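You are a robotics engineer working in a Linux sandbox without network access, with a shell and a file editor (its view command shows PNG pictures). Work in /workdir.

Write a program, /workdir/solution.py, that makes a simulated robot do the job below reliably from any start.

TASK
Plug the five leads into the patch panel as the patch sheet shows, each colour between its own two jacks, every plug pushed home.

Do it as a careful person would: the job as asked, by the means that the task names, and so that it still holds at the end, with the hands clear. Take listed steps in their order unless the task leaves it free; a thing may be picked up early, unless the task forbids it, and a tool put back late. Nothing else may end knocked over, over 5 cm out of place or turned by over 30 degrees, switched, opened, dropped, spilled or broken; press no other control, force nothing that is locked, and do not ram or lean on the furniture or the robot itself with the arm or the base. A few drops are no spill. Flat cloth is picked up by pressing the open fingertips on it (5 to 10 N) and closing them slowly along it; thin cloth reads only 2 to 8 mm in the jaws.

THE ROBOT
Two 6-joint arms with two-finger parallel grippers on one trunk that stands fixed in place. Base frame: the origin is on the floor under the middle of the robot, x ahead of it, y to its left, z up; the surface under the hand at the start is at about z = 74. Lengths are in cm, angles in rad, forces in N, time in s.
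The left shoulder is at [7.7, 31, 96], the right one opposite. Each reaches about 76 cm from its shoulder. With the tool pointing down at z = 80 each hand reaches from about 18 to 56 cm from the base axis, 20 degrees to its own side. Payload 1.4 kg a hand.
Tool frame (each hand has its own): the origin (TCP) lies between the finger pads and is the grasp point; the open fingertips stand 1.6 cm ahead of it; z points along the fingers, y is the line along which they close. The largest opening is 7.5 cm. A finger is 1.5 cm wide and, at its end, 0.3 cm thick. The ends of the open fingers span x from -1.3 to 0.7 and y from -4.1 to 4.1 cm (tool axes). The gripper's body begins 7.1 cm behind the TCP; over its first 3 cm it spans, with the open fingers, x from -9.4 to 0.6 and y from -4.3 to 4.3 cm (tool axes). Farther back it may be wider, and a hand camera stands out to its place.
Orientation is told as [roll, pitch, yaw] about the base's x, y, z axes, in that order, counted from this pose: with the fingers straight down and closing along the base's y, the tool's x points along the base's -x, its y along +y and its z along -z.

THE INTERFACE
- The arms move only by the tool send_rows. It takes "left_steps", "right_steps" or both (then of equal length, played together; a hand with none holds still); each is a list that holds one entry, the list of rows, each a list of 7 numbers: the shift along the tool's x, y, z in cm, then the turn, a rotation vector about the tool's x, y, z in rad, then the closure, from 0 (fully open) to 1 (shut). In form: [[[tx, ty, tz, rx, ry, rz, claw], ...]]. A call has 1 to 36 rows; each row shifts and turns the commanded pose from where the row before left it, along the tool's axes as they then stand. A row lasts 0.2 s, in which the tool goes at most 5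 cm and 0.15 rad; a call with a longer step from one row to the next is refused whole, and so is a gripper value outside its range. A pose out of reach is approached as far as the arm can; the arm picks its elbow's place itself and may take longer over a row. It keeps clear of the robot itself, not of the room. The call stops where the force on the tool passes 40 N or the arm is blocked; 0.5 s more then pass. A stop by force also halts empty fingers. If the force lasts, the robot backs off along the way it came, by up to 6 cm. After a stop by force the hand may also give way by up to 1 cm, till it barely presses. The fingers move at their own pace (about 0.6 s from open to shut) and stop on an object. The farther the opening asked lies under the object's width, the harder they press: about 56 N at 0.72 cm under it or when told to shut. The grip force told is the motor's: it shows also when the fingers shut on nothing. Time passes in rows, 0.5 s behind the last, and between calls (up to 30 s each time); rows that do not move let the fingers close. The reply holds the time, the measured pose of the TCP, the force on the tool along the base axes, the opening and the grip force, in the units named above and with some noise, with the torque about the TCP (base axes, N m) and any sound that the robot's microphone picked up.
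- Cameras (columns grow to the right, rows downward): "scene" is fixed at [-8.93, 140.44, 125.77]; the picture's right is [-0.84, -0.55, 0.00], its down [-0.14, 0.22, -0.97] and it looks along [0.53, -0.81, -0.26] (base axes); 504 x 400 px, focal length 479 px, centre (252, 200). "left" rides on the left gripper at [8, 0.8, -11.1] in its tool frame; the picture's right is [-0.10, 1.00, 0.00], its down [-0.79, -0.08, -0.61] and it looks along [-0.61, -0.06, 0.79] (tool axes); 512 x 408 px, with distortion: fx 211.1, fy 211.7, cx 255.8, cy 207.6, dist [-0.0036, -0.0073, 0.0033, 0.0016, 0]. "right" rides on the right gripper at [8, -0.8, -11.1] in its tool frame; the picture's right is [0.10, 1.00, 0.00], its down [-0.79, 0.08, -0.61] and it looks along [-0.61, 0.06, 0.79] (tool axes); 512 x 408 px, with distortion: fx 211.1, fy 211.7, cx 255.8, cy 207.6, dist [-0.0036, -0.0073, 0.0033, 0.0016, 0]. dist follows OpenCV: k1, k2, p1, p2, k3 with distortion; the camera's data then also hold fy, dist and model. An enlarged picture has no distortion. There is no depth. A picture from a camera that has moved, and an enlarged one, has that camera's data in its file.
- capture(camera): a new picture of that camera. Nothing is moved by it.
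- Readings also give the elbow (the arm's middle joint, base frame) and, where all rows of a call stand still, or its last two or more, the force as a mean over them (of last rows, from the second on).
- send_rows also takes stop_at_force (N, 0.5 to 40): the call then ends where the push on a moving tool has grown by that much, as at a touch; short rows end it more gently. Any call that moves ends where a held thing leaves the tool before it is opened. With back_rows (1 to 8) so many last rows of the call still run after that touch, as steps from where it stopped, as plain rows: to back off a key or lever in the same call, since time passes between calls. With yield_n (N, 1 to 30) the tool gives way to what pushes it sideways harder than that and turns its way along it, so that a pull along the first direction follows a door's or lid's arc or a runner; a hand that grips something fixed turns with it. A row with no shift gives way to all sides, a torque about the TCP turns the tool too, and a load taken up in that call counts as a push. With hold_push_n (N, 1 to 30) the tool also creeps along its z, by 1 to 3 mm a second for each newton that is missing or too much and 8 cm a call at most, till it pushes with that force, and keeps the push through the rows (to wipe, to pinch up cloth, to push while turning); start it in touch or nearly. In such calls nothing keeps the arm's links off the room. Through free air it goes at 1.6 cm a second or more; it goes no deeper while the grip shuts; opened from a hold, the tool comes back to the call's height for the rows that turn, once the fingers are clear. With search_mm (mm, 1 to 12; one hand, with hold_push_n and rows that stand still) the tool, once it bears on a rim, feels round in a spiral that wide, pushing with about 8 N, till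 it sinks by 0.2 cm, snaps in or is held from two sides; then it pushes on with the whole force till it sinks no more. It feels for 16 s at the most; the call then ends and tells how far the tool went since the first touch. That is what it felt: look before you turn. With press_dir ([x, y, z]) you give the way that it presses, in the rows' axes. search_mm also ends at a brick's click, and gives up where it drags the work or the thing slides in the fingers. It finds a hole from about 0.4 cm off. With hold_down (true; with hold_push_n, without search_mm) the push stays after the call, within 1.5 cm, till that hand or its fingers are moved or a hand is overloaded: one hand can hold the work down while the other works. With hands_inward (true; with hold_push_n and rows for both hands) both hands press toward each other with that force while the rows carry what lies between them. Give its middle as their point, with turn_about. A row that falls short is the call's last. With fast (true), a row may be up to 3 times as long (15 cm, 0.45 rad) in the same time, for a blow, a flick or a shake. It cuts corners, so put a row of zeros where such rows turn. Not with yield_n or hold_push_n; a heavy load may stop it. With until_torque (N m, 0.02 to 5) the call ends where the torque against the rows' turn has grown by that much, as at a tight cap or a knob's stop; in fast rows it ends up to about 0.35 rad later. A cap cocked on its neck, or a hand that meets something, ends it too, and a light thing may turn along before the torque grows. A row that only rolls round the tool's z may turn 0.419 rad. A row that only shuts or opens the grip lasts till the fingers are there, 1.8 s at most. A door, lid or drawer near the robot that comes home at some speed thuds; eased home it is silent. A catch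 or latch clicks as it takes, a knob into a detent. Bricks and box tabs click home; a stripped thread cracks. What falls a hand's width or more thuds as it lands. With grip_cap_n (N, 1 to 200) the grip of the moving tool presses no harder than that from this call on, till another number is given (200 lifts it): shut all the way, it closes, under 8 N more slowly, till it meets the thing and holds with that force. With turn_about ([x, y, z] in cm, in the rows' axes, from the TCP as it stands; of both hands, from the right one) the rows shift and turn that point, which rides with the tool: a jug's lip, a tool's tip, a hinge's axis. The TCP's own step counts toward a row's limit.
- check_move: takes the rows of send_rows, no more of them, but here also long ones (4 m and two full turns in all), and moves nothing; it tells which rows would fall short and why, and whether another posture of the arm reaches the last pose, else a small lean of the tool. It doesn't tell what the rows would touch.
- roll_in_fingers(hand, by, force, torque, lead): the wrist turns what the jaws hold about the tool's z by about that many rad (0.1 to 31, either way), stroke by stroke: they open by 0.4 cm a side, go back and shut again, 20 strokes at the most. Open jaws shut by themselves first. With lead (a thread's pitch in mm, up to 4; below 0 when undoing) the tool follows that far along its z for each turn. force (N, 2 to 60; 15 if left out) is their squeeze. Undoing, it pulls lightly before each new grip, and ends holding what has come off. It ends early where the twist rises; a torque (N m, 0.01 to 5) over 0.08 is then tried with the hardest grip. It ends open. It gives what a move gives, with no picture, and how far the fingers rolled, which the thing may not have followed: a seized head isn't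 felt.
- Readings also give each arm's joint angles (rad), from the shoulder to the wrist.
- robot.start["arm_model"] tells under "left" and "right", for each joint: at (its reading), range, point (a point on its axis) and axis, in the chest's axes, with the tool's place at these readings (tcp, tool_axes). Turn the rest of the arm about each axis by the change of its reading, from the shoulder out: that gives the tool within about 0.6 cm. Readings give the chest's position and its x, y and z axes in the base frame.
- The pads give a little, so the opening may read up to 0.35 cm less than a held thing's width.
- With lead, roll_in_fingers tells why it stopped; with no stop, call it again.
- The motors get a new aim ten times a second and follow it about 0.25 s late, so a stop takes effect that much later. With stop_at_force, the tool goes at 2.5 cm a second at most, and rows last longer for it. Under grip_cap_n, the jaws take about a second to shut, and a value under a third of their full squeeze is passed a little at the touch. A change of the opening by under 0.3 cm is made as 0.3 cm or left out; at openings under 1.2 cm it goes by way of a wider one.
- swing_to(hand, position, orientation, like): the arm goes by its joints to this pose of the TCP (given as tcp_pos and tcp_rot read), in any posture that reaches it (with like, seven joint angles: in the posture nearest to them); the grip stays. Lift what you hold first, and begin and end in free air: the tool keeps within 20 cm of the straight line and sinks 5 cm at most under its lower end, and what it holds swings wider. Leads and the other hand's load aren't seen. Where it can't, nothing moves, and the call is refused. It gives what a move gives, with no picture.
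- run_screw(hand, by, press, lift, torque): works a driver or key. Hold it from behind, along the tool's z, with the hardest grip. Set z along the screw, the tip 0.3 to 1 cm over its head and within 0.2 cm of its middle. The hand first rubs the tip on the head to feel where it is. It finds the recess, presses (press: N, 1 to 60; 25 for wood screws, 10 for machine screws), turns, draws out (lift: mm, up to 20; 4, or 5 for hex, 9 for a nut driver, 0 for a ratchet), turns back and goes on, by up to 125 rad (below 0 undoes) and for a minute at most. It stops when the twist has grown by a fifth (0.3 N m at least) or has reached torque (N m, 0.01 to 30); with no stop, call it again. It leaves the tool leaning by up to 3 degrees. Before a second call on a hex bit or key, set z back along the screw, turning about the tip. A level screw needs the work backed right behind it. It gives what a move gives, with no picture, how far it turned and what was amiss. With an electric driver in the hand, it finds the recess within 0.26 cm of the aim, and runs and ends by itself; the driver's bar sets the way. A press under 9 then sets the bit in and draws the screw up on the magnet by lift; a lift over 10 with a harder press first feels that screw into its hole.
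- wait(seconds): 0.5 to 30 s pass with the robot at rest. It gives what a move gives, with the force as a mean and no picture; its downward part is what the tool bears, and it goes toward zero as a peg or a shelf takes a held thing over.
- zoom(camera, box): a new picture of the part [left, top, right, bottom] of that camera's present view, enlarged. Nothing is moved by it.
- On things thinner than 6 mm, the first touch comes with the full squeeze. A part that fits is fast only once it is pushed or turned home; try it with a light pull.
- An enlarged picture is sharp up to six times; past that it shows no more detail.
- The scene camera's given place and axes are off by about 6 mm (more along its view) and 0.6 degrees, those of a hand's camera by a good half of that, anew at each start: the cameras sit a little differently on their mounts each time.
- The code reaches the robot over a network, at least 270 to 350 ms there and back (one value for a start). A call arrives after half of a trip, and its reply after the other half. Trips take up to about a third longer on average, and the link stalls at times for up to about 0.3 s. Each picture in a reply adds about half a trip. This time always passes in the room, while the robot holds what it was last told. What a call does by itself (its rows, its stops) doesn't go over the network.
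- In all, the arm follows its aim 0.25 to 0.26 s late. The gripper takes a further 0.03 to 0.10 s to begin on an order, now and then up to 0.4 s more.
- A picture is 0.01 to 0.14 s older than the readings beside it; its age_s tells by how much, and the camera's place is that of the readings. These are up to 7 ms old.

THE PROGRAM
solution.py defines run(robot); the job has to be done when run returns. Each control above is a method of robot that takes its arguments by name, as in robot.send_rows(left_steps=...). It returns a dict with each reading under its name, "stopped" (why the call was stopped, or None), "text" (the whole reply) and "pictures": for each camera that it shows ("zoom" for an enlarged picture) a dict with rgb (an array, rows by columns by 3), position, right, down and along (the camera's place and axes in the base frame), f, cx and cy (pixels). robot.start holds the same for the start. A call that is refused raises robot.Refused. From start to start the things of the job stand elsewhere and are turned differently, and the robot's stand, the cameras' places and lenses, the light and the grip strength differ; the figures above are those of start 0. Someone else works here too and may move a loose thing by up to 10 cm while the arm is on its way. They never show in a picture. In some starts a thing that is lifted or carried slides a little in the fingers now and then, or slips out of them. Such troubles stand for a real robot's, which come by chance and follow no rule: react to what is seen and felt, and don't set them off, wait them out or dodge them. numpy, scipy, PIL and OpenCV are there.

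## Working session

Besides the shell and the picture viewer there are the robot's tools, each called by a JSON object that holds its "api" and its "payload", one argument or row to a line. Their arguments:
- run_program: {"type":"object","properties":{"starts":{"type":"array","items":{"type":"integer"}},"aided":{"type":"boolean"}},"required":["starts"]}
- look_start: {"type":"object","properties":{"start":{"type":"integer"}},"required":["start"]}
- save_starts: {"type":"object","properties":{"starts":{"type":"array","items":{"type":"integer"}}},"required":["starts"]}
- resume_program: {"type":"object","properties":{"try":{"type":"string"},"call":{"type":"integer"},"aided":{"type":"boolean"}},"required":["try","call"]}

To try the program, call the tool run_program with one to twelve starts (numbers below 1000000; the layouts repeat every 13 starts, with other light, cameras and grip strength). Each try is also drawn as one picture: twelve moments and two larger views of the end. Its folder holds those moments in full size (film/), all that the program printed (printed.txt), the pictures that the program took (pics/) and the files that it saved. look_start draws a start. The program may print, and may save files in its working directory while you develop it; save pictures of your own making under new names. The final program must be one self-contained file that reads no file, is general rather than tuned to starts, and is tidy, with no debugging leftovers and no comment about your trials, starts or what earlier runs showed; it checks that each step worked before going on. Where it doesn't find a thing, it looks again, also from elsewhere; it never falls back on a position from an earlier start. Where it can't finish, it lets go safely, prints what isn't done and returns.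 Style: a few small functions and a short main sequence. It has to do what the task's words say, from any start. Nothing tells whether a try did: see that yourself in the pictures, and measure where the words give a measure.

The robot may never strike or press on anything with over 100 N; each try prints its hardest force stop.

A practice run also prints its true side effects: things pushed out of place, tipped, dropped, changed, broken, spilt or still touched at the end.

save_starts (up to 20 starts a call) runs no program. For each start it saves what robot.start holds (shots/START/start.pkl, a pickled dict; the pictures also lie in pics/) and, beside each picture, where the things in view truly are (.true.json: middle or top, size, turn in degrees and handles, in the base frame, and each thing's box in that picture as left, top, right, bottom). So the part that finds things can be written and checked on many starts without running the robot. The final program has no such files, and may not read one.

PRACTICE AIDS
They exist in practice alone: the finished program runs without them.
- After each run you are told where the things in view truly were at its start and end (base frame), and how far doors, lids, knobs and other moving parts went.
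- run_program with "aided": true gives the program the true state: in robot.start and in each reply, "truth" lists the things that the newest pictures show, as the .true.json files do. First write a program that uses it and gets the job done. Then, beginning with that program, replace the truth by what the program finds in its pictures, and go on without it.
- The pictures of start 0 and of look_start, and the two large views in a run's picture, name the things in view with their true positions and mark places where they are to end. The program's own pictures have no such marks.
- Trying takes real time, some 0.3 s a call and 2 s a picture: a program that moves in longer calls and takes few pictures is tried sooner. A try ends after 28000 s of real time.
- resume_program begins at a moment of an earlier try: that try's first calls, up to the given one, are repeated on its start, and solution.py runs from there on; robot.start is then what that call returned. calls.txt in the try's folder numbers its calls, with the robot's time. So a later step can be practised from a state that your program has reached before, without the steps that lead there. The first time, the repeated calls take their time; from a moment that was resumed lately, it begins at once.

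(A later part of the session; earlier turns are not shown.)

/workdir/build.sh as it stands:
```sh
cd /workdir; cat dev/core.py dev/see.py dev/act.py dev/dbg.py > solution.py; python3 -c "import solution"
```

```bash
cd /workdir && sed -n 1,420p dev/act.py
```

```text
PANEL_BOX = np.array([[-0.7, -24.9, -1], [10.7, 24.9, 11.5]])
SHEET_BOX = np.array([[16.0, -23.0, -1], [40.0, 23.0, 38.0]])
PLUG_BOX = np.array([[-4.0, -0.65, -0.65], [0.0, 0.65, 0.65]])
JACK_VIEWS = [(34, 2, 94, 0, -0.6, 0), (38, 0, 86, 0, -0.75, 0), (38, 14, 88, -0.2, -0.7, -0.5),
              (36, -2, 88, 0.2, -0.7, 0.35), (38, 8, 97, 0.3, -0.4, 0), (36, 2, 97, -0.3, -0.4, 0),
              (33, 20, 96, 0, -0.5, -0.6), (41, 10, 83, 0, -0.7, 0)]
FINGER_VIEWS = [(30, 12, 86, 0, 0, 0), (31, 20, 88, 0, 0, 0), (30, 4, 87, 0, 0, 0.3)]
TABLE_VIEWS = [(35, 6, 94, 0, 0, 0), (38, 32, 94, 0, 0, 0), (46, 38, 92, 0, -0.25, 0),
               (28, 32, 90, 0, 0.15, 0), (29, 6, 90, 0, 0.15, 0), (40, 14, 90, 0, 0, -0.5)]
REST = (26, 46, 100, 0, -0.3, 0)
HOVER, STANDOFF, CARRY, CRUISE = 8.0, 9.0, 84.5, 92.0
EMPTY, GENTLE = 0.06, 0.3
TIP = np.array([COLLAR + SHAFT, 0, 0])
OPENINGS = [2.5, 3.2, 2.0]


def hold_on(pitch, yaw=0.0):
    """The tool's pose in the frame of a plug that it holds."""
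    axes = tool_axes(0, pitch, yaw)
    return frame([-0.5, 0, 0] - axes @ GRIP, axes)


PLUGGING_HOLDS = [hold_on(-0.7), hold_on(-0.55)]
ALL_HOLDS = PLUGGING_HOLDS + [hold_on(-0.35), hold_on(-0.05)] + [hold_on(pitch, np.pi) for pitch in (-0.1, -0.4, -0.7)]


def hand_points():
    """Points on the nearly shut hand and its camera, in the tool's frame."""
    backs = np.r_[np.arange(-1.6, 7, 0.6), 8.5, 10, 13, 16]
    fronts = np.interp(backs, [-1.6, 0, 2, 4, 5.6], [-0.6, -1.6, -3.4, -5.8, -9.6])
    sides = np.interp(backs, [-1.6, 0, 2, 4, 5], [1.4, 1.6, 2.3, 3.6, 4.5])
    body = [(x, y, -back) for back, front, side in zip(backs, fronts, sides)
            for x in np.linspace(front, 0.7, 6) for y in (-side, 0, side)]
    return np.array(body + list(product((5.7, 10.3), (-3, 0, 3), (-9, -13.4))))


HAND = hand_points()


class Unfinished(Exception):
    pass


class Job:
    """What is known: the panel's place, the wiring, the state of the jacks, the loose plugs and the grasps tried."""

    def __init__(self, robot):
        self.arms = [Arm(robot, side) for side in HANDS]
        self.panel = panel_frame(48, 5, 0)
        self.wiring, self.filled, self.home = {}, {}, set()
        self.lying, self.grasps, self.caught = {}, [], set()

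    def other(self, arm):
        return self.arms[arm is self.arms[0]]

    def boxes(self, margin=0.0):
        return [PANEL_BOX, SHEET_BOX] + [PLUG_BOX + JACKS[jack] + [[-margin], [margin]] for jack in self.filled]

    def seat(self, jack, roll=0.0):
        """The frame of a plug that is home in this jack."""
        return self.panel @ frame(JACKS[jack] - [COLLAR, 0, 0], turn([roll, 0, 0]))

    def viewpoint(self, arm, spot):
        x, y, z, roll, pitch, yaw = spot
        return tool_pose([x, self.panel[1, 3] + arm.sign * y, z, arm.sign * roll, pitch, arm.sign * yaw])

    def allows(self, arm, *poses):
        """Whether the arm reaches these poses with its hand clear of the table, the panel and the robot."""
        for pose in poses:
            points = apply(pose, HAND)
            local = apply(np.linalg.inv(self.panel), points)
            if points[:, 2].min() < TABLE - 0.5 or (points[:, 0] < 13.5).any():
                return False
            if any(((local > low) & (local < high)).all(1).any() for low, high in self.boxes()):
                return False
        return all(arm.solve(pose)[1] for pose in poses)

    def tried(self, plug, arm=None, hold=None):
        """How often a plug has been reached for at this place, in all or with this arm and hold."""
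        return sum(distance(p, plug) < 1.5 and (arm is None or a is arm and h is hold) for p, a, h in self.grasps)

    def undone(self):
        return [colour for colour in COLOURS if colour not in self.wiring or not self.home.issuperset(self.wiring[colour])]


def distance(a, b):
    return np.linalg.norm(a[:3, 3] - b[:3, 3])


def raised(pose, by):
    return frame(UP * by) @ pose


def drawn(seat, by):
    return seat @ frame([-by, 0, 0])


def rest(arm):
    x, y, z, *angles = REST
    goal = tool_pose([x, arm.sign * y, z, *angles])
    if distance(arm.pose(), goal) > 3:
        arm.move(raised(arm.pose(), max(CRUISE - arm.pose()[2, 3], 0)), goal)


def travel(job, arm, goal, opening=7.5):
    """Take the empty hand over everything to this pose, with the other arm out of the way."""
    rest(job.other(arm))
    arm.opening, ends = opening, [arm.pose(), goal]
    far = np.linalg.norm(ends[0][:2, 3] - goal[:2, 3]) > 9
    return arm.move(*[raised(end, CRUISE - end[2, 3]) for end in ends if far and end[2, 3] < CRUISE - 1], goal)


def collect_jacks(job, arm, sightings):
    """Add this arm's sightings of the jacks. The pattern repeats, so the first two have to show both its ends."""
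    count = 0
    for index, spot in enumerate(JACK_VIEWS * 2):
        if index >= len(JACK_VIEWS) and count >= 6:
            break
        arm.move(job.viewpoint(arm, spot))
        view = arm.look()
        jacks, pixels = sight_jacks(view, job.panel, 3 if count >= 2 else np.inf)
        if len(jacks) >= (6 if count >= 2 else len(JACKS) - 1):
            sightings.append((view, jacks, pixels))
            count += 1
            if count <= 2:
                job.panel = calibrate(job.arms, sightings, job.panel)
    if count < 4:
        raise Unfinished("the panel's jacks were not found")


def collect_fingertips(job, arm, sightings):
    """Add a sighting of this arm's fingertips over the table, whose tint also gives the camera's colour cast."""
    for spot in FINGER_VIEWS:
        arm.move(job.viewpoint(arm, spot))
        view = arm.look(apply(arm.pose(), OPEN_TIPS), 20)
        arm.grey, pixels = np.median(view.rgb[:len(view.rgb) // 2].reshape(-1, 3), 0), sight_fingertips(view)
        if pixels is not None:
            sightings.append((view, None, pixels))
            return


def learn_geometry(job):
    """Find the panel and calibrate both arms on its jacks and on their own fingertips."""
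    sightings = []
    for arm in job.arms:
        rest(job.other(arm))
        collect_jacks(job, arm, sightings)
        collect_fingertips(job, arm, sightings)
        job.panel = calibrate(job.arms, sightings, job.panel)


def read_sheet(job):
    plane = job.panel @ frame([30, 0, 23])
    for spot, arm in product([(36, 0, 103, 0, -1.35, 0), (32, 6, 106, 0, -1.3, -0.1)], job.arms[::-1]):
        travel(job, arm, job.viewpoint(arm, spot))
        view = arm.look(apply(plane, [[0, -24, 12], [0, 24, -2]]), 5)
        for least in (0.8, 0.75, 0.7, 0.65, 0.6):
            job.wiring = wiring_in(view, plane, least) or {}
            if job.wiring:
                return
    raise Unfinished("the patch sheet could not be read")


def plugs_in_view(job, view, colour):
    """The loose plugs of this colour in a wide picture that an enlarged one confirms."""
    found, checked, boxes = [], [], job.boxes(0.4)
    loose = 2 - list(job.filled.values()).count(colour)
    for guess in spot_plugs(view, colour, job.panel, boxes)[:6]:
        if len(found) < loose and all(distance(guess, other) > 1.3 for other in checked + found):
            plug, quality = fit_either_way(view.arm.look(guess[:3, 3], 28), colour, guess)
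            checked.append(guess)
            if quality > 0.72 and job.tried(plug) < 6 and in_sight(view, plug[None, :3, 3], job.panel, boxes)[0]:
                found += [plug] * all(distance(plug, other) > 1.3 for other in found)
    return found


def table_views(job, colour=None):
    """Arms and poses to look at the table from, those that face where this colour was last seen first."""
    views = [(arm, job.viewpoint(arm, spot)) for arm in job.arms[::-1] for spot in TABLE_VIEWS]
    if colour not in job.lying:
        return views[:3] + views[6:9] + views[9:] + views[3:6]
    last = np.mean([plug[:2, 3] for plug in job.lying[colour]], 0)
    return sorted(views, key=lambda view: np.linalg.norm((apply(view[1], [-2, 0, 18])[:2] - last) * [1, 0.6]))


def survey(job):
    """Look over the table till a plug of each colour has been seen; the colours from the middle outward."""
    for arm, pose in table_views(job):
        missing = [colour for colour in COLOURS if colour not in job.lying]
        if missing:
            travel(job, arm, pose)
            view = arm.look()
            found = {colour: plugs_in_view(job, view, colour) for colour in missing}
            job.lying.update({colour: plugs for colour, plugs in found.items() if plugs})
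    away = {colour: np.mean([abs(plug[1, 3] - job.panel[1, 3]) for plug in plugs]) for colour, plugs in job.lying.items()}
    return sorted(COLOURS, key=lambda colour: away.get(colour, np.inf))


def find_plugs(job, colour):
    """A wide picture that shows loose plugs of this colour, and those plugs."""
    for arm, pose in table_views(job, colour):
        travel(job, arm, pose)
        view = arm.look()
        plugs = plugs_in_view(job, view, colour)
        if plugs:
            job.lying[colour] = plugs
            break
    return view, plugs


def level(plug):
    """Where to grip a plug: as it lies, but with the fingertips no deeper than the table."""
    x, y, z = plug[:3, 3]
    return plug_frame(x, y, max(z, TABLE + RADIUS + 0.03), yaw_of(plug))


def can_take(job, arm, plug, hold):
    pose = level(plug) @ hold
    return job.tried(plug, arm, hold) < 2 and job.allows(arm, pose, raised(pose, HOVER), drawn(level(plug), -0.7) @ hold)


def roll_for(job, arm, hold, jack):
    """The least roll about the plug's axis with which the arm can push it into this jack, or None."""
    for roll in sorted(np.arange(-0.6, 0.65, 0.15), key=abs):
        seat = job.seat(jack, roll)
        if job.allows(arm, seat @ hold, drawn(seat, 3) @ hold, drawn(seat, STANDOFF) @ hold):
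            if arm.solve(drawn(seat, -5) @ hold)[1]:
                return roll


def ways_in(job, jacks):
    """Each (arm, hold, jack, roll) by which a plug can be put into one of these jacks."""
    ways = [(arm, hold, jack, roll_for(job, arm, hold, jack)) for hold, arm, jack in product(PLUGGING_HOLDS, job.arms, jacks)]
    return [way for way in ways if way[3] is not None]


def direct_plans(job, plugs, ways):
    """Each (plug, way) that takes a plug straight from where it lies to a jack, the easiest first."""
    def cost(plan):
        plug, (arm, hold, jack, roll) = plan
        stretch = max(0.9 - arm.solve(level(plug) @ hold)[0][2], 0)
        awkward = 15 * abs(roll) + 8 * (hold is not PLUGGING_HOLDS[0]) + 20 * stretch + 15 * job.tried(plug, arm, hold)
        return distance(plug, job.seat(jack)) + awkward + 2 * min(plug[0, 3], 32)

    return sorted([(plug, way) for plug, way in product(plugs, ways) if can_take(job, way[0], plug, way[1])], key=cost)


def good_places(job, colour, ways):
    """Places from which a plug can go straight to a jack, each with a cost for crowding and for lack of leeway."""
    takers = {arm: hold for arm, hold, _, _ in ways[::-1]}
    partners = [job.seat(jack) for jack in job.filled if job.filled[jack] == colour]
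    clutter = [drawn(job.seat(jack), by) for jack in job.filled for by in (8, 16)]
    clutter += [drawn(other, by) for c in job.lying if c != colour for other in job.lying[c] for by in (0, 7, 14)]
    places = []
    for x, y in product((-19, -15, -11), range(-36, 37, 4)):
        fan = [job.panel @ plug_frame(x, y, RADIUS + 0.1, yaw) for yaw in np.arange(-2.1, 2.2, 0.3)]
        usable = [any(can_take(job, arm, place, hold) for arm, hold in takers.items()) for place in fan]
        crowd = sum(8 * np.exp(-np.sum((fan[0][:2, 3] - other[:2, 3]) ** 2) / 40) for other in clutter)
        for i in range(3, len(fan) - 3):
            if all(usable[i - 1:i + 2]) and all(distance(drawn(fan[i], 5), partner) < 32 for partner in partners):
                places.append((crowd + 10 * usable[i - 3:i + 4].count(False), fan[i]))
    return places


def best_place(job, arm, hold, plug, places):
    """The cost of the best of these places that the arm can bring the plug to, and that place."""
    costs = [cost + 0.5 * distance(place, plug) + 6 * abs(wrap(yaw_of(place) - yaw_of(plug))) for cost, place in places]
    return next(((costs[i], places[i][1]) for i in np.argsort(costs) if can_take(job, arm, places[i][1], hold)), (np.inf, None))


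def holds_plug(arm):
    return 1.15 < arm.width < 1.6


def let_go(arm):
    arm.grip(2.3)
    arm.move(raised(arm.pose(), 3), raised(arm.pose(), 8), step=2)


def take(job, arm, colour, thing, hold, cord=False, opening=None):
    """Grip a plug or a stretch of cord, guided by the hand's camera; the hold as it came out, or None."""
    opening = opening or OPENINGS[job.tried(thing) % len(OPENINGS)]
    job.grasps.append((thing, arm, hold))
    if not travel(job, arm, raised(level(thing) @ hold, HOVER), 4.5):
        return None
    for heights, least in (((5.5, 4), 0.55), ((3.5, 2.4, 1.2, -0.3 * cord), 0.4)):
        seen, quality = (fit_cord if cord else fit_closely)(arm.look(thing[:3, 3], 45), colour, thing)
        if quality < least:
            return None
        thing, arm.opening = seen if quality > 0.55 else thing, opening
        for height in heights:
            arm.step_to(raised(level(thing) @ hold, height), GENTLE if height < 1 else 1.5)
    arm.grip(0)
    if EMPTY < arm.width < 0.7 if cord else holds_plug(arm):
        return frame((np.linalg.inv(thing) @ arm.pose())[:3, 3] * [1, 0, 1], hold[:3, :3])
    let_go(arm)


def route_to(job, start, goal, height):
    """Poses a short way apart that lead from start round the front of the panel to goal, at this height."""
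    corners = [start, raised(start, max(height - 2 - start[2, 3], 0))]
    local = np.linalg.inv(job.panel) @ raised(start, height - start[2, 3])
    if local[0, 3] > -9 and abs(local[1, 3]) > 24:
        local[:2, 3] = -11, np.clip(local[1, 3], -32, 32)
        corners.append(job.panel @ local)
    elif np.linalg.norm(start[:2, 3] - goal[:2, 3]) > 15:
        corners[1] = raised(start, max(height - start[2, 3], 0))
    spots = [spot_of(pose) for pose in corners + [raised(goal, max(height - goal[2, 3], 2)), goal]]
    return [tool_pose(spot) for a, b in zip(spots, spots[1:])
            for spot in np.linspace(a, b, int(np.linalg.norm((b - a)[:3]) / 6) + 2)[1:]]


def carry(job, arm, colour, goal, dangle=0.0):
    """Bring the hand with its lead to this pose; False if it lost the lead or a caught cord held it back."""
    width = arm.width
    for pose in route_to(job, arm.pose(), goal, CARRY + dangle):
        arm.move(pose, step=2.5)
        if arm.width < width / 3:
            return False
        if arm.reply["stopped"] or np.linalg.norm((arm.command - arm.read)[:3, 3] * [1, 1, 0.5]) > 2.5:
            arm.send([arm.read])
            job.caught.add(colour)
            return False
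    return distance(arm.pose(), goal) < 3


def lay_down(job, arm, colour, held, places, dangle=0.0):
    """Lay the plug at the first of these places that it can be brought to."""
    for place in places:
        if place is not None and arm.width > EMPTY and carry(job, arm, colour, raised(place @ held, 2), dangle):
            break
    plug = arm.pose() @ np.linalg.inv(held)
    lowered = raised(arm.pose(), TABLE + RADIUS + 0.3 - plug[2, 3])
    if arm.width > EMPTY and (job.allows(arm, lowered) or distance(lowered, arm.pose()) < 3):
        arm.step_to(lowered, GENTLE)
    job.lying[colour] = [plug]
    let_go(arm)


def relocate(job, colour, handles, ways):
    """Move a plug to where it can go straight to a jack; False if no hand can take any of the handles.

    A handle is the plug itself or a stretch of its cord, with its distance from the plug.
    """
    grasps = [(arm, hold, thing, behind) for (thing, behind), arm, hold in product(handles, job.arms, ALL_HOLDS)
              if can_take(job, arm, thing, hold)]
    places, plans = good_places(job, colour, ways) if grasps else [], []
    for arm, hold, thing, behind in grasps:
        cost, place = best_place(job, arm, drawn(np.eye(4), behind) @ hold, drawn(thing, -behind), places)
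        if place is not None:
            plans.append((cost + 3 * behind + 15 * job.tried(thing, arm, hold), place, arm, hold, thing, behind))
    if plans:
        _, place, arm, hold, thing, behind = min(plans, key=lambda plan: plan[0])
        held = take(job, arm, colour, thing, hold, cord=behind > 0)
        if held is not None:
            job.caught.discard(colour)
            lay_down(job, arm, colour, drawn(np.eye(4), behind) @ held, [place, drawn(level(thing), -behind)], behind)
    return bool(plans)


def held_in(view, colour, held):
    """The hold as this picture from the holding hand shows it; the plug may have slid or swung in the fingers."""
    guess = view.tool @ np.linalg.inv(held)
    near = fit_plug(view, colour, guess, [0.25, 0.15, 0.25, 0.01, 0.06], flanks=False)
    far = max((fit_plug(view, colour, guess @ plug_frame(0, 0, 0, 0, rise), [0.7, 0.15, 0.4, 0.02, 0.1], flanks=False)
               for rise in (0, 0.2)), key=lambda fit: fit[1])
    plug, quality = far if far[1] > near[1] + 0.06 else near
    return np.linalg.inv(plug) @ view.tool if quality > 0.55 else held


def aim(arm, colour, seat, held):
    """The seat and the hold as a picture from close before the jack shows them."""
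    view = arm.look(apply(arm.pose(), GRIP), 35)
    shift, quality = ring_shift(view, seat @ frame([COLLAR, 0, 0]), hole=True)
    return seat @ frame(shift * (quality > 0.6)), held_in(view, colour, held)


def offset(arm, seat, held):
    """Where the held plug is, from its seat."""
    return (np.linalg.inv(seat) @ arm.pose() @ np.linalg.inv(held))[:3, 3]


def push(arm, seat, held, slack, force, twist=0.0, spiral=0.0):
    """Push the held plug along the jack's axis; twisting keeps its shaft from wedging, a spiral feels for the hole."""
    depth, poses = min(offset(arm, seat, held)[0] + 0.3, 0), []
    for share in np.linspace(0, 1, 25 if twist or spiral else 2):
        aside = spiral * np.sin(0.5 * np.pi * share) * np.array([0, np.cos(6 * np.pi * share), np.sin(6 * np.pi * share)])
        plug = frame(aside + [depth, 0, 0], turn([twist * np.cos(4.5 * np.pi * share), 0, 0]))
        poses.append(arm.leaning(seat @ plug @ held, force * seat[:3, 0]) @ slack)
    return arm.send(poses + poses[-1:])


def enter(arm, colour, seat, held):
    """Bring the plug's tip into the jack; the seat, the hold and the slack of the command if it went in, else None."""
    for _ in range(2):
        arm.move(drawn(seat, STANDOFF) @ held)
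        for out in (8, 7):
            arm.step_to(raised(drawn(seat, out), -0.3) @ held)
        before, (aimed, held) = held, aim(arm, colour, seat, held)
        if np.linalg.norm(apply(before @ np.linalg.inv(held), TIP) - TIP) < 0.9:
            break
    if not holds_plug(arm) or apply(aimed @ held, HAND)[:, 2].min() < TABLE or held[0, 3] > 0.3:
        return None
    for out in (6.1, 5.3, 4.6, 4.0, 3.5):
        arm.step_to(drawn(aimed, out) @ held)
    line = aimed, held, np.linalg.inv(arm.read) @ arm.command
    if np.linalg.norm(offset(arm, aimed, held)[1:]) > 0.8:
        return None
    for out in (2.9, 2.3):
        arm.step_to(drawn(aimed, out) @ held)
    for force, twist, spiral in [(4, 0, 0), (6, 0.1, 0), (4, 0, 0.8), (8, 0.1, 0)]:
        if holds_plug(arm) and push(arm, *line, force, twist, spiral) and offset(arm, aimed, held)[0] > -1.9:
            return line
    push(arm, *line, 0)
    arm.move(drawn(seat, 4.5) @ held, drawn(seat, STANDOFF) @ held, step=1.5)


def drive_home(arm, seat, held, slack):
```

```bash
cd /workdir && sed -n '421,$p' dev/act.py; cat dev/dbg.py
```

```text
    """Push harder and harder till the jack snaps, then let go; whether it snapped."""
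    for force in (10, 14, 18, 21, 24, 28, 32):
        if "snap" not in arm.heard and holds_plug(arm) and not push(arm, seat, held, slack, force, twist=0.12):
            slack = np.eye(4)
    push(arm, seat, held, slack, -1)
    let_go(arm)
    return "snap" in arm.heard


def insert(job, arm, colour, jack, seat, held):
    """Put the held plug into the jack before it and push it home; False if it found no way in."""
    arm.heard = ""
    for _ in range(3):
        line = holds_plug(arm) and enter(arm, colour, seat, held)
        if line:
            job.filled[jack] = colour
            make_sure(job, jack, drive_home(arm, *line), arm)
            return True
    return False


def plug_in(job, colour, plugs, ways):
    """Take one of these plugs straight to a jack; False if there is no way to try that."""
    plans = direct_plans(job, plugs, ways)
    if not plans:
        return False
    plug, (arm, hold, jack, roll) = plans[0]
    seat, held = job.seat(jack, roll), take(job, arm, colour, plug, hold)
    if held is None:
        return True
    if not carry(job, arm, colour, drawn(seat, STANDOFF) @ held):
        lay_down(job, arm, colour, held, [level(plug)])
    elif not insert(job, arm, colour, jack, seat, held):
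        _, place = best_place(job, arm, hold, drawn(seat, STANDOFF), good_places(job, colour, ways))
        lay_down(job, arm, colour, held, [place, level(plug)])
    return True


def gap_at(job, jack, first):
    """How far the plug in this jack stands from home, looked at from several sides if need be; see gap_in."""
    seat = job.seat(jack)
    for arm, aside in product(sorted(job.arms, key=lambda arm: arm is not first), (0, 4, -4)):
        pose = seat @ frame([-3, aside, 9]) @ PLUGGING_HOLDS[0]
        if job.allows(arm, pose):
            travel(job, arm, pose, 4.5)
            gap = gap_in(arm.look(seat[:3, 3], 35), job.filled[jack], seat)
            if gap is not None:
                return gap


def press_again(job, jack, gap, attempt):
    """Grip the plug that stands out of this jack anew and push it home; whether it snapped."""
    colour, seat, hold = job.filled.pop(jack), job.seat(jack), PLUGGING_HOLDS[0]
    arms = [arm for arm in job.arms if job.allows(arm, drawn(seat, gap) @ hold) and arm.solve(drawn(seat, -5) @ hold)[1]]
    job.filled[jack] = colour
    if not arms:
        return False
    arm = arms[attempt % len(arms)]
    held, arm.heard = take(job, arm, colour, drawn(seat, gap), hold, opening=2.2), ""
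    return held is not None and drive_home(arm, seat, held, np.eye(4))


def make_sure(job, jack, snapped, arm):
    """See that the plug in this jack is home, and press it again if not; note the jack as empty if it is gone."""
    job.home.discard(jack)
    for attempt in range(4):
        gap = gap_at(job, jack, arm)
        if gap == np.inf:
            del job.filled[jack]
            return
        if snapped and (gap is None or gap < 0.5) or attempt and gap is not None and gap < 0.25:
            job.home.add(jack)
            return
        snapped = attempt < 3 and press_again(job, jack, 1.0 if gap is None else gap, attempt)


def advance(job, colour, jacks):
    """Plug in one end of this lead, or else move it to a better place; False if nothing can be tried."""
    (view, plugs), ways = find_plugs(job, colour), ways_in(job, jacks)
    free = [plug for plug in plugs if colour not in job.caught and job.tried(plug) < 3 and not crossed(view, colour, plug, 1)]
    return (plug_in(job, colour, free, ways)
            or relocate(job, colour, [(plug, 0) for plug in free], ways)
            or relocate(job, colour, [handle for plug in plugs for handle in free_cord(view, colour, plug)], ways)
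            or plug_in(job, colour, plugs, ways)
            or relocate(job, colour, [(plug, 0) for plug in plugs], ways))


def connect(job, colour):
    """Plug in whichever ends of this lead are still loose."""
    for _ in range(12):
        jacks = [jack for jack in job.wiring[colour] if jack not in job.filled]
        if not jacks:
            job.lying.pop(colour, None)
        if not jacks or not advance(job, colour, jacks):
            return


def inspect(job):
    """Look at every filled jack once more, since work on one lead can pull at another."""
    for jack in sorted(job.filled, key=lambda jack: JACKS[jack, 1]):
        make_sure(job, jack, jack in job.home, job.arms[int(job.seat(jack)[1, 3] < 0)])


def run(robot):
    job = Job(robot)
    try:
        learn_geometry(job)
        read_sheet(job)
        order = survey(job)
        for _ in range(3):
            for colour in order:
                connect(job, colour)
            inspect(job)
            if not job.undone():
                break
    except (Unfinished, robot.Refused) as reason:
        print("Stopped:", reason)
    for arm in job.arms:
        if arm.opening == 0:
            let_go(arm)
        rest(arm)
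    for colour in job.undone():
        print(f"Not done: the {colour} lead is not plugged in at both ends.")


# ---- development hooks ----
import pickle, traceback, time
np.set_printoptions(precision=2, suppress=True, linewidth=200)
LOG=[];OUT=[];CTX=['start'];NOW=[0];JOB=[None]
def say(*a): OUT.append('%5.0f '%NOW[0]+' '.join(str(x) for x in a))
def fmt(v):
    if isinstance(v,np.ndarray) and v.shape==(4,4):
        if abs(v[2,2])>.5 and v[2,2]>0: return '<%.1f %.1f %.1f y%.0f r%.0f>'%(*v[:3,3],np.degrees(yaw_of(v)),np.degrees(np.arcsin(v[2,0])))
        return 'T'+str(spot_of(v))
    if isinstance(v,(list,tuple)): return '('+', '.join(fmt(x) for x in v)+')'
    if isinstance(v,Arm): return v.side
    if isinstance(v,(Job,View)): return ''
    if isinstance(v,(float,np.floating)): return '%.2f'%v
    return str(v)
_look=Arm.look
def _l(self,*a,**k):
    v=_look(self,*a,**k)
    LOG.append(dict(tag=CTX[-1],t=NOW[0],jpg=cv2.imencode('.png',v.rgb)[1],f=v.f,centre=v.centre,pose=v.pose,tool=v.tool,side=self.side,grey=self.grey,panel=JOB[0].panel,filled=dict(JOB[0].filled),wide=not a));v.n=len(LOG)-1
    return v
Arm.look=_l
_send=Arm.send
def _s(self,poses,*o):
    ok=_send(self,poses,*o);r=self.reply;NOW[0]=r['time_s']
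    odd={k:v for k,v in r.items() if k in('stopped','heard') and v or 'reach' in k}
    if odd or not ok: say('   !',self.side,CTX[-1],odd if odd else r['text'][-300:],spot_of(self.pose()))
    return ok
Arm.send=_s
def hook(name,show=None,quiet=False):
    f=globals()[name]
    def g(*a,**k):
        CTX.append(name)
        if not quiet and not show: say('>',name,fmt(a))
        r=f(*a,**k);CTX.pop()
        if show: show(r,*a,**k)
        elif not quiet: say('<',name,fmt(r))
        return r
    globals()[name]=g
def _mark(r,view,colour,guess,tag):
    d=np.linalg.inv(guess)@r[0];say('     '+tag,colour,'#%d'%view.n,fmt(r[0]),'q%.2f'%r[1],'d',d[:3,3],turn_of(d[:3,:3]));LOG[view.n].update(fit=r[0],guess=guess,colour=colour,q=r[1])
hook('fit_plug',lambda r,view,colour,guess,*a,**k:_mark(r,view,colour,guess,'fit aim') if CTX[-1]=='aim' else 0)
hook('fit_closely',lambda r,view,colour,guess:_mark(r,view,colour,guess,'fit take'))
def _either(r,view,colour,guess):
    if 'spot_plugs' not in CTX: say('     verify',colour,'#%d'%view.n,fmt(r[0]),'q%.2f'%r[1]);LOG[view.n].update(fit=r[0],guess=guess,colour=colour,q=r[1])
hook('fit_either_way',_either)
hook('spot_plugs',lambda r,view,colour,*a:say('    wide #%d'%view.n,view.arm.side,colour,len(r),view.tool[:3,3]))
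hook('ring_shift',lambda r,view,jack,hole:(say('     ring #%d'%view.n,r[0],'q%.2f'%r[1]) if hole else 0,LOG[view.n].update(jack=jack,shift=r[0])))
ST={}
def _state(arm,seat,held):
    d=np.linalg.inv(seat)@arm.pose()@np.linalg.inv(held);return '%s %s'%(d[:3,3],np.degrees(turn_of(d[:3,:3])).round(1))
hook('push',lambda r,arm,seat,held,slack,*a,**k:say('     push',a,r,_state(arm,seat,held),arm.reply[arm.side+'_force'],arm.width,'dev %.1f'%np.linalg.norm(arm.command[:3,3]-arm.read[:3,3])))
_step=Arm.step_to;STEPS=[]
def _st(self,pose,*a):
    r=_step(self,pose,*a)
    if CTX[-1] in('enter','take'): STEPS.append('%.2f,%.2f,%.2f'%tuple(self.pose()[:3,3]-pose[:3,3]))
    return r
Arm.step_to=_st
def _steps(): say('     steps',' | '.join(STEPS));STEPS.clear()
hook('aim',quiet=True)
hook('take',lambda r,job,arm,colour,plug,hold,**k:(_steps(),say('   take',arm.side,colour,fmt(plug),'pitch,yaw',spot_of(hold)[4:],'->',None if r is None else r[:3,3]-hold[:3,3],arm.width)))
DEV=[]
_move=Arm.move
def _mv(self,*a,**k):
    r=_move(self,*a,**k)
    if CTX[-1]=='carry': DEV.append('%.1f'%np.linalg.norm((self.command-self.read)[:3,3]*[1,1,.5]))
    return r
Arm.move=_mv
hook('carry',lambda r,job,arm,colour,goal,*a:(say('   carry',r,fmt(goal),arm.width,'dev',' '.join(DEV)),DEV.clear()))
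hook('fit_cord',lambda r,view,colour,guess,*a:0 if a else _mark(r,view,colour,guess,'fit cord'))
hook('crossed',lambda r,view,colour,pose,w:say('  crossed #%d'%view.n,colour,fmt(pose)) if r and w==1 else 0)
hook('free_cord',lambda r,view,colour,plug:say('  free_cord #%d'%view.n,colour,fmt(r)))
hook('enter',lambda r,*a:(_steps(),say('   enter',r is not None)))
hook('drive_home',lambda r,*a:say('   snapped',r))
hook('gap_in',lambda r,view,colour,seat:(LOG[view.n].update(colour=colour,fit=drawn(seat,r if r is not None and r<9 else 0)),say('     seen #%d'%view.n,colour,fmt(r))))
hook('gap_at',lambda r,job,jack,arm:say('   final' if 'inspect' in CTX else '   gap',jack,fmt(r)))
hook('direct_plans',lambda r,job,plugs,ways:say('  plans',len(r),'of ways',' '.join('%s%.2f:%d:%.2f'%(a.side[0],-spot_of(h)[4],j,ro) for a,h,j,ro in ways),'->',(r[0][1][0].side,int(r[0][1][2]),round(float(r[0][1][3]),2)) if r else None))
hook('lay_down',lambda r,job,arm,colour,held,places,*a:say('   laid',fmt(places),fmt(job.lying[colour])))
hook('inspect',quiet=True);hook('press_again')
hook('learn_geometry',lambda r,job:[say('cal',np.degrees(a.error[:6]),a.error[6:9],np.degrees(a.error[9:12]),a.error[12:],job.panel[:2,3],a.grey) for a in job.arms])
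hook('read_sheet',lambda r,job:say('wiring',{c:[int(j) for j in v] for c,v in job.wiring.items()}))
hook('connect');hook('survey');hook('find_plugs',quiet=True);hook('plugs_in_view',quiet=True)
_init=Job.__init__
def _i(self,robot): _init(self,robot);JOB[0]=self;self.start=robot.start
Job.__init__=_i
_run=run
def run(robot):
    try: _run(robot)
    except Exception: say(traceback.format_exc());print(traceback.format_exc()[-600:])
    finally:
        open('trace.txt','w').write('\n'.join(OUT)+'\n');pickle.dump(LOG,open('log.pkl','wb'));j=JOB[0]
        st=dict(j.start,pictures={k:dict(p,rgb=np.zeros(p['rgb'].shape,np.uint8)) for k,p in j.start['pictures'].items()})
        pickle.dump(dict(start=st,err=[a.error for a in j.arms],grey=[a.grey for a in j.arms],panel=j.panel,wiring=j.wiring),open('state.pkl','wb'))
    print('home',len(JOB[0].home))
```

```bash
cd /workdir && sh build.sh && python3 -c "import ast;ast.parse(open('solution.py').read())" && cat tmp/snap.py && grep -n 'gap 2\|final 2\|press_again\|seen #' runs/023_start19/trace.txt | head -50
```

```text
import sys,re,glob
for run in sys.argv[1:]:
  for f in sorted(glob.glob('/workdir/runs/%s*/trace.txt'%run)):
    out=[];last=None;side='';ent=0;ex=''
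    for l in open(f):
        m=re.search(r'take (left|right) (\w+)',l)
        if m: side=m[1][0]+m[2][0].upper();ent=0;ex+='x' if '-> None' in l else ''
        if 'laid' in l: ex+='L'
        if 'fit cord' in l and not ex.endswith('T'): ex+='T'
        if 'carry False' in l: ex+='c'
        if 'stopped' in l: ex+='!'
        m=re.search(r'push \((\d+)',l)
        if m: last=m[1];ent+=1
        if 'enter' in l: e=ent;ex+='' if 'True' in l else 'e'
        if 'snapped' in l: ok='True' in l
        m=re.search(r'gap (\d+) (\S+)',l)
        if m: out.append((int(m[1]),'%s%s:%s%s%s%s'%(side,m[1],last,'' if ok else 'NO',('/e%d'%e if e>1 else ''),('/'+ex if ex else ''))));ex=''
    print(f.split('/')[-2],' '.join(t for _,t in sorted(out)),ex)
48:  163      seen #41 white -0.00
86:  290      seen #55 white inf
87:  290    gap 2 inf
120:  416      seen #65 white 0.07
121:  416    gap 2 0.07
145:  489      seen #72 blue 0.06
169:  572      seen #78 blue -0.04
195:  654      seen #85 red -0.06
217:  732      seen #91 red -0.06
243:  807      seen #98 green 0.12
266:  884      seen #104 green 0.00
301: 1011      seen #116 yellow -0.00
323: 1091      seen #122 yellow -0.06
326: 1098      seen #123 blue -0.03
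328: 1101      seen #124 blue 0.08
330: 1110      seen #125 white 0.10
332: 1112      seen #126 green -0.03
334: 1114      seen #127 red 0.02
336: 1116      seen #128 white 0.07
337: 1116    final 2 0.07
338: 1118      seen #129 yellow -0.00
340: 1120      seen #130 red 0.02
342: 1122      seen #131 green 0.12
344: 1124      seen #132 yellow -0.06
```

{"api": "run_program", "payload": {
  "starts": [24,15,16,18,20,23]
}}

```text
start 24: the program ran to its end; ended at 1395 s after 805 calls; force stops 0; side effects: none; picture: runs/024_start24/film.png
truly, at the start (base frame, cm): red patch lead middle [42.6, -28.3, 74.3]; red jack plug middle [56.9, -26.3, 74.7], turned -91.0 degrees; red jack plug middle [56.8, -31.1, 74.7], turned -91.0 degrees; yellow patch lead middle [42.3, -47.7, 74.3]; yellow jack plug middle [55.2, -41.5, 74.7], turned -73.0 degrees; yellow jack plug middle [56.6, -46.1, 74.7], turned -73.0 degrees; green patch lead middle [34.4, 53.6, 74.3]; green jack plug middle [48.7, 52.1, 74.7], turned -105.0 degrees; green jack plug middle [47.5, 47.5, 74.7], turned -105.0 degrees; blue patch lead middle [27.7, 36.3, 74.3]; blue jack plug middle [42.0, 37.9, 74.7], turned -93.0 degrees; blue jack plug middle [41.7, 33.1, 74.7], turned -93.0 degrees; white patch lead middle [26.4, 9.4, 74.3]; white jack plug middle [28.9, 23.6, 74.7], turned -19.0 degrees; white jack plug middle [33.4, 22.0, 74.7], turned -19.0 degrees
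truly, at the end (base frame, cm): red patch lead middle [34.2, 10.8, 77.1]; red jack plug middle [47.1, 5.7, 77.8], turned -90.0 degrees; red jack plug middle [47.1, 16.2, 81.2], turned -90.0 degrees; yellow patch lead middle [33.9, 17.6, 78.2]; yellow jack plug middle [47.1, 12.7, 77.8], turned -90.0 degrees; yellow jack plug middle [47.0, 23.2, 81.2], turned -89.0 degrees; green patch lead middle [35.4, 11.0, 77.0]; green jack plug middle [47.1, 2.2, 81.2], turned -90.0 degrees; green jack plug middle [47.1, 19.7, 77.8], turned -90.0 degrees; blue patch lead middle [33.6, -9.6, 76.9]; blue jack plug middle [47.1, -11.8, 81.2], turned -90.0 degrees; blue jack plug middle [47.1, -8.3, 77.8], turned -90.0 degrees; white patch lead middle [35.1, 2.4, 77.6]; white jack plug middle [47.1, -1.3, 77.8], turned -90.0 degrees; white jack plug middle [47.1, 9.2, 81.2], turned -90.0 degrees
home 10

start 15: the program ran to its end; ended at 964 s after 540 calls; force stops 0; side effects: none; picture: runs/024_start15/film.png
truly, at the start (base frame, cm): red patch lead middle [28.9, -23.9, 74.3]; red jack plug middle [43.1, -21.4, 74.7], turned -89.0 degrees; red jack plug middle [43.1, -26.2, 74.7], turned -89.0 degrees; yellow patch lead middle [46.0, -42.7, 74.2]; yellow jack plug middle [56.0, -32.3, 74.7], turned -53.0 degrees; yellow jack plug middle [58.9, -36.2, 74.7], turned -53.0 degrees; green patch lead middle [44.7, 43.8, 74.3]; green jack plug middle [59.0, 45.4, 74.7], turned -93.0 degrees; green jack plug middle [58.7, 40.6, 74.7], turned -93.0 degrees; blue patch lead middle [26.7, 32.4, 74.3]; blue jack plug middle [38.6, 40.5, 74.7], turned -65.0 degrees; blue jack plug middle [40.6, 36.2, 74.7], turned -65.0 degrees; white patch lead middle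 [36.9, 0.6, 74.3]; white jack plug middle [26.3, 10.3, 74.7], turned 38.0 degrees; white jack plug middle [30.0, 13.3, 74.7], turned 38.0 degrees
truly, at the end (base frame, cm): red patch lead middle [34.2, 15.7, 77.1]; red jack plug middle [47.1, 10.7, 77.8], turned -90.0 degrees; red jack plug middle [47.1, 21.2, 81.2], turned -90.0 degrees; yellow patch lead middle [33.9, 22.3, 78.5]; yellow jack plug middle [47.1, 17.7, 77.8], turned -90.0 degrees; yellow jack plug middle [47.1, 28.2, 81.2], turned -90.0 degrees; green patch lead middle [35.2, 15.7, 77.2]; green jack plug middle [47.1, 7.2, 81.2], turned -90.0 degrees; green jack plug middle [47.1, 24.7, 77.8], turned -90.0 degrees; blue patch lead middle [33.6, -5.8, 76.9]; blue jack plug middle [47.1, -6.8, 81.2], turned -90.0 degrees; blue jack plug middle [47.1, -3.3, 77.8], turned -90.0 degrees; white patch lead middle [34.4, 9.8, 76.4]; white jack plug middle [47.1, 3.7, 77.8], turned -90.0 degrees; white jack plug middle [47.1, 14.2, 81.2], turned -90.0 degrees
home 10

start 16: the program ran to its end; ended at 961 s after 545 calls; force stops 0; side effects: none; picture: runs/024_start16/film.png
truly, at the start (base frame, cm): red patch lead middle [44.6, -32.0, 74.3]; red jack plug middle [59.0, -31.4, 74.7], turned -97.0 degrees; red jack plug middle [58.4, -36.1, 74.7], turned -97.0 degrees; yellow patch lead middle [38.0, -49.7, 73.8]; yellow jack plug middle [49.7, -41.6, 74.7], turned -63.0 degrees; yellow jack plug middle [51.8, -45.9, 74.7], turned -64.0 degrees; green patch lead middle [35.3, 46.4, 74.3]; green jack plug middle [49.1, 50.3, 74.7], turned -83.0 degrees; green jack plug middle [49.6, 45.5, 74.7], turned -83.0 degrees; blue patch lead middle [29.9, 29.3, 74.3]; blue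 jack plug middle [43.3, 34.6, 74.7], turned -78.0 degrees; blue jack plug middle [44.3, 29.9, 74.7], turned -78.0 degrees; white patch lead middle [41.0, -6.8, 74.3]; white jack plug middle [35.5, 6.5, 74.7], turned 13.0 degrees; white jack plug middle [40.1, 7.6, 74.7], turned 13.0 degrees
truly, at the end (base frame, cm): red patch lead middle [34.3, 10.5, 77.0]; red jack plug middle [47.1, 5.7, 77.8], turned -90.0 degrees; red jack plug middle [47.1, 16.2, 81.2], turned -90.0 degrees; yellow patch lead middle [34.1, 18.1, 77.8]; yellow jack plug middle [47.1, 12.7, 77.8], turned -90.0 degrees; yellow jack plug middle [47.1, 23.2, 81.2], turned -90.0 degrees; green patch lead middle [35.3, 10.7, 77.1]; green jack plug middle [47.1, 2.2, 81.2], turned -90.0 degrees; green jack plug middle [47.1, 19.7, 77.8], turned -90.0 degrees; blue patch lead middle [33.6, -11.3, 76.9]; blue jack plug middle [47.1, -11.8, 81.2], turned -90.0 degrees; blue jack plug middle [47.1, -8.3, 77.8], turned -90.0 degrees; white patch lead middle [34.9, 3.6, 76.5]; white jack plug middle [47.1, -1.3, 77.8], turned -90.0 degrees; white jack plug middle [47.1, 9.2, 81.2], turned -90.0 degrees
home 10

start 18: the program ran to its end; ended at 1155 s after 621 calls; force stops 0; side effects: none; picture: runs/024_start18/film.png
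truly, at the start (base frame, cm): red patch lead middle [40.5, -28.7, 74.3]; red jack plug middle [54.9, -29.4, 74.7], turned -83.0 degrees; yellow patch lead middle [32.2, -42.4, 74.3]; yellow jack plug middle [42.8, -32.8, 74.7], turned -57.0 degrees; yellow jack plug middle [45.4, -36.8, 74.7], turned -57.0 degrees; green patch lead middle [35.8, 55.7, 74.2]; green jack plug middle [49.6, 51.5, 74.7], turned -117.0 degrees; green jack plug middle [47.5, 47.2, 74.7], turned -117.0 degrees; blue patch lead middle [41.0, 40.5, 74.3]; blue jack plug middle [55.3, 41.8, 74.7], turned -95.0 degrees; blue jack plug middle [54.9, 37.0, 74.7], turned -95.0 degrees; white patch lead middle [38.2, 0.5, 74.3]; white jack plug middle [28.8, 11.4, 74.7], turned 31.0 degrees; white jack plug middle [32.9, 13.9, 74.7], turned 31.0 degrees
truly, at the end (base frame, cm): red patch lead middle [35.6, 12.8, 77.0]; red jack plug middle [47.1, 16.2, 81.2], turned 91.0 degrees; red jack plug middle [47.1, 5.7, 77.8], turned -90.0 degrees; yellow patch lead middle [33.4, 17.4, 77.2]; yellow jack plug middle [47.1, 23.2, 81.2], turned -90.0 degrees; yellow jack plug middle [47.1, 12.7, 77.8], turned -90.0 degrees; green patch lead middle [34.4, 13.3, 78.5]; green jack plug middle [47.1, 2.2, 81.2], turned -91.0 degrees; green jack plug middle [47.1, 19.7, 77.8], turned -90.0 degrees; blue patch lead middle [33.6, -9.8, 76.9]; blue jack plug middle [47.1, -11.8, 81.2], turned -90.0 degrees; blue jack plug middle [47.1, -8.3, 77.8], turned -90.0 degrees; white patch lead middle [40.2, 1.3, 76.0]; white jack plug middle [46.9, 9.2, 81.2], turned -90.0 degrees; white jack plug middle [47.1, -1.3, 77.8], turned -91.0 degrees
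home 10

start 20: the program ran to its end; ended at 1042 s after 555 calls; force stops 0; side effects: none; picture: runs/024_start20/film.png
truly, at the start (base frame, cm): red patch lead middle [42.6, -38.0, 74.3]; red jack plug middle [54.2, -29.4, 74.7], turned -63.0 degrees; red jack plug middle [56.4, -33.7, 74.7], turned -63.0 degrees; yellow patch lead middle [42.6, -49.1, 73.9]; yellow jack plug middle [54.2, -40.8, 74.7], turned -63.0 degrees; yellow jack plug middle [56.4, -45.1, 74.7], turned -63.0 degrees; green patch lead middle [42.7, 49.9, 74.3]; green jack plug middle [56.6, 46.2, 74.7], turned -114.0 degrees; green jack plug middle [54.6, 41.8, 74.7], turned -114.0 degrees; blue patch lead middle [26.6, 39.1, 74.3]; blue jack plug middle [40.7, 35.9, 74.7], turned -112.0 degrees; blue jack plug middle [38.8, 31.5, 74.7], turned -112.0 degrees; white patch lead middle [43.7, 9.0, 74.3]; white jack plug middle [38.3, 22.4, 74.7], turned 13.0 degrees; white jack plug middle [43.0, 23.4, 74.7], turned 13.0 degrees
truly, at the end (base frame, cm): red patch lead middle [34.8, 11.3, 76.5]; red jack plug middle [47.1, 5.7, 77.8], turned -90.0 degrees; red jack plug middle [47.0, 16.2, 81.2], turned -90.0 degrees; yellow patch lead middle [34.1, 18.3, 77.6]; yellow jack plug middle [47.1, 12.7, 77.8], turned -90.0 degrees; yellow jack plug middle [47.1, 23.2, 81.2], turned -90.0 degrees; green patch lead middle [34.4, 11.3, 77.5]; green jack plug middle [47.1, 2.2, 81.2], turned -90.0 degrees; green jack plug middle [47.1, 19.7, 77.8], turned -89.0 degrees; blue patch lead middle [33.7, -11.5, 76.9]; blue jack plug middle [47.1, -11.8, 81.2], turned -90.0 degrees; blue jack plug middle [47.1, -8.3, 77.8], turned -90.0 degrees; white patch lead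 middle [38.1, 1.3, 76.1]; white jack plug middle [47.1, 9.2, 81.2], turned -90.0 degrees; white jack plug middle [47.1, -1.3, 77.8], turned -90.0 degrees
home 10

start 23: the program ran to its end; ended at 949 s after 525 calls; force stops 0; side effects: none; picture: runs/024_start23/film.png
truly, at the start (base frame, cm): red patch lead middle [45.0, -33.1, 74.3]; red jack plug middle [58.9, -29.6, 74.7], turned -85.0 degrees; red jack plug middle [59.3, -34.4, 74.7], turned -85.0 degrees; yellow patch lead middle [37.8, -45.5, 74.3]; yellow jack plug middle [48.9, -36.4, 74.8], turned -60.0 degrees; yellow jack plug middle [51.3, -40.7, 74.7], turned -61.0 degrees; green patch lead middle [44.5, 50.4, 74.3]; green jack plug middle [58.9, 49.6, 74.7], turned -103.0 degrees; green jack plug middle [57.8, 45.0, 74.7], turned -103.0 degrees; blue patch lead middle [26.3, 28.4, 74.3]; blue jack plug middle [38.6, 35.9, 74.7], turned -69.0 degrees; blue jack plug middle [40.4, 31.4, 74.7], turned -69.0 degrees; white patch lead middle [31.3, -9.5, 74.3]; white jack plug middle [29.1, 4.7, 74.7], turned -1.0 degrees; white jack plug middle [33.9, 4.6, 74.7], turned -1.0 degrees
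truly, at the end (base frame, cm): red patch lead middle [34.3, 11.2, 76.8]; red jack plug middle [47.1, 5.7, 77.8], turned -90.0 degrees; red jack plug middle [47.1, 16.2, 81.2], turned -90.0 degrees; yellow patch lead middle [34.0, 17.9, 77.5]; yellow jack plug middle [47.0, 12.7, 77.8], turned -90.0 degrees; yellow jack plug middle [47.1, 23.2, 81.2], turned -90.0 degrees; green patch lead middle [35.0, 10.7, 78.1]; green jack plug middle [47.1, 2.2, 81.2], turned -90.0 degrees; green jack plug middle [47.1, 19.7, 77.8], turned -90.0 degrees; blue patch lead middle [33.7, -11.5, 76.9]; blue jack plug middle [47.1, -11.8, 81.2], turned -90.0 degrees; blue jack plug middle [47.1, -8.3, 77.8], turned -90.0 degrees; white patch lead middle [34.4, 4.8, 76.5]; white jack plug middle [47.1, -1.3, 77.8], turned -90.0 degrees; white jack plug middle [47.1, 9.2, 81.2], turned -90.0 degrees
home 10
```

```bash
cd /workdir && python3 tmp/snap.py 024 && grep -n 'white\|gap 2\|final 2' runs/024_start18/trace.txt | head -60
```

```text
024_start15 lY0:18 lR1:14 rW2:14 lG3:18 lB5:14 lG6:14/e2 lY7:14/L rR8:18 rW9:14 lB10:18/e2 
024_start16 lY0:14/e2 lR1:14/e2 rW2:14 lG3:14 lB5:18 lG6:14/e2 rY7:14/e2 rR8:14/e4 rW9:14/L lB10:14 
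024_start18 lY0:10/e2/eeeL lR1:14/e2 rW2:14 lG3:18 lB5:14/e2 lG6:14/e2 lY7:18 rR8:14/e4 rW9:18/e2/e lB10:14/e2 
024_start20 lY0:18/e2 lR1:14/e2 rW2:18 lG3:14/e2 lB5:18 lG6:18/e14/ee rY7:14/e2 rR8:10/e2 lW9:14/e2 lB10:14 
024_start23 lY0:14/e2 lR1:14 rW2:18 lG3:18 lB5:14 lG6:14/e4 rY7:14/e2 rR8:18/e2 rW9:14 lB10:14 
024_start24 lY0:10/e2 lR1:14/e2 lW2:14/x lG3:14 lB5:18/xxx lG6:21/e2 rY7:14 rR8:14/e2 lW9:14/TLxe rW9:10NO/e3/! lB10:14/e6/e 
3:   68 wiring {'red': [1, 8], 'yellow': [0, 7], 'green': [3, 6], 'blue': [5, 10], 'white': [9, 2]}
19:   73     wide #19 right white 12 [35.01 -1.7  94.17]
20:   73      verify white #30 <28.5 11.1 74.8 y121 r-0> q0.94
21:   73      verify white #31 <32.7 13.5 74.7 y121 r-0> q0.96
27:  100 < survey (white, red, blue, yellow, green)
28:  100 > connect (, white)
29:  104     wide #37 left white 12 [29.1  10.44 89.8 ]
30:  104      verify white #38 <28.2 10.9 74.8 y120 r-1> q0.97
31:  104      verify white #39 <32.4 13.3 74.8 y120 r0> q0.99
33:  117      fit take white #40 <28.4 11.3 74.8 y120 r-1> q0.97 d [ 0.3  -0.38  0.  ] [ 0.    0.01 -0.  ]
34:  121      fit take white #41 <28.3 11.4 74.8 y121 r1> q0.97 d [0.09 0.08 0.  ] [ 0.   -0.04  0.01]
36:  129    take right white <28.2 10.9 74.8 y120 r-1> pitch,yaw [-0.7  0. ] -> [ 0.13 -0.    0.42] 1.36
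39:  144      fit aim white #42 <38.3 9.5 81.2 y-0 r3> q0.99 d [ 0.01 -0.    0.2 ] [ 0.   -0.04  0.  ]
40:  144      fit aim white #42 <37.7 9.7 80.6 y-1 r-0> q0.67 d [-0.55  0.11 -0.37] [ 0.    0.01 -0.  ]
41:  144      fit aim white #42 <37.8 9.7 80.4 y-0 r7> q0.87 d [-0.58  0.1  -0.51] [-0.    0.09  0.  ]
50:  175      seen #43 white 0.05
51:  175    gap 2 0.05
52:  184     wide #44 left white 12 [29.09 10.32 90.35]
53:  184      verify white #45 <38.1 16.0 74.7 y78 r-0> q0.61
54:  184      verify white #46 <54.5 38.6 74.7 y-5 r-3> q0.65
55:  184      verify white #47 <43.7 8.4 74.7 y3 r1> q0.56
56:  184      verify white #48 <44.0 -31.2 74.7 y39 r-2> q0.60
57:  184      verify white #49 <49.2 -25.3 74.8 y33 r2> q0.57
58:  184      verify white #50 <47.5 47.7 74.7 y171 r2> q0.58
59:  192     wide #51 left white 12 [34.72 10.11 94.33]
60:  192      verify white #52 <38.7 17.1 74.7 y73 r-0> q0.99
62:  205      fit take white #53 <38.9 17.3 74.7 y73 r-4> q0.97 d [ 0.24 -0.22 -0.  ] [ 0.    0.06 -0.01]
63:  209      fit take white #54 <39.2 17.3 74.7 y74 r-3> q0.64 d [ 0.09 -0.28 -0.  ] [ 0.   -0.    0.02]
65:  217    take right white <38.7 17.1 74.7 y73 r-0> pitch,yaw [-0.7  0. ] -> [ 0.14 -0.    0.18] 1.38
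68:  232      fit aim white #55 <38.2 -0.8 77.3 y-0 r-1> q0.69 d [-0.02  0.02 -0.03] [-0.    0.02  0.  ]
69:  232      fit aim white #55 <36.9 -0.7 76.6 y-0 r3> q0.88 d [-1.3   0.09 -0.69] [ 0.   -0.05  0.  ]
70:  232      fit aim white #55 <37.2 -0.7 76.4 y-1 r8> q0.88 d [-1.18  0.09 -0.65] [ 0.    0.06 -0.  ]
72:  237      fit aim white #56 <38.3 -0.6 78.1 y-0 r3> q0.85 d [-0.   -0.01 -0.06] [-0.   -0.03 -0.  ]
73:  237      fit aim white #56 <38.2 -0.6 78.1 y-0 r4> q0.82 d [-0.2   0.01 -0.02] [-0.   -0.06 -0.  ]
74:  237      fit aim white #56 <38.4 -0.6 78.0 y-1 r6> q0.78 d [ 0.    0.03 -0.14] [ 0.    0.11 -0.  ]
78:  242      fit aim white #57 <38.4 -0.7 78.0 y-0 r2> q1.00 d [-0.06  0.01 -0.06] [-0.   -0.01 -0.  ]
79:  242      fit aim white #57 <38.3 -0.7 78.1 y-1 r1> q1.00 d [-0.15  0.01 -0.03] [-0. -0. -0.]
80:  242      fit aim white #57 <37.6 -0.7 77.4 y-0 r8> q0.27 d [-0.96  0.05 -0.46] [-0.    0.08  0.  ]
91:  285      seen #58 white -0.04
340: 1129      seen #122 white -0.01
346: 1142      seen #125 white 0.15
347: 1142    final 2 0.15
```

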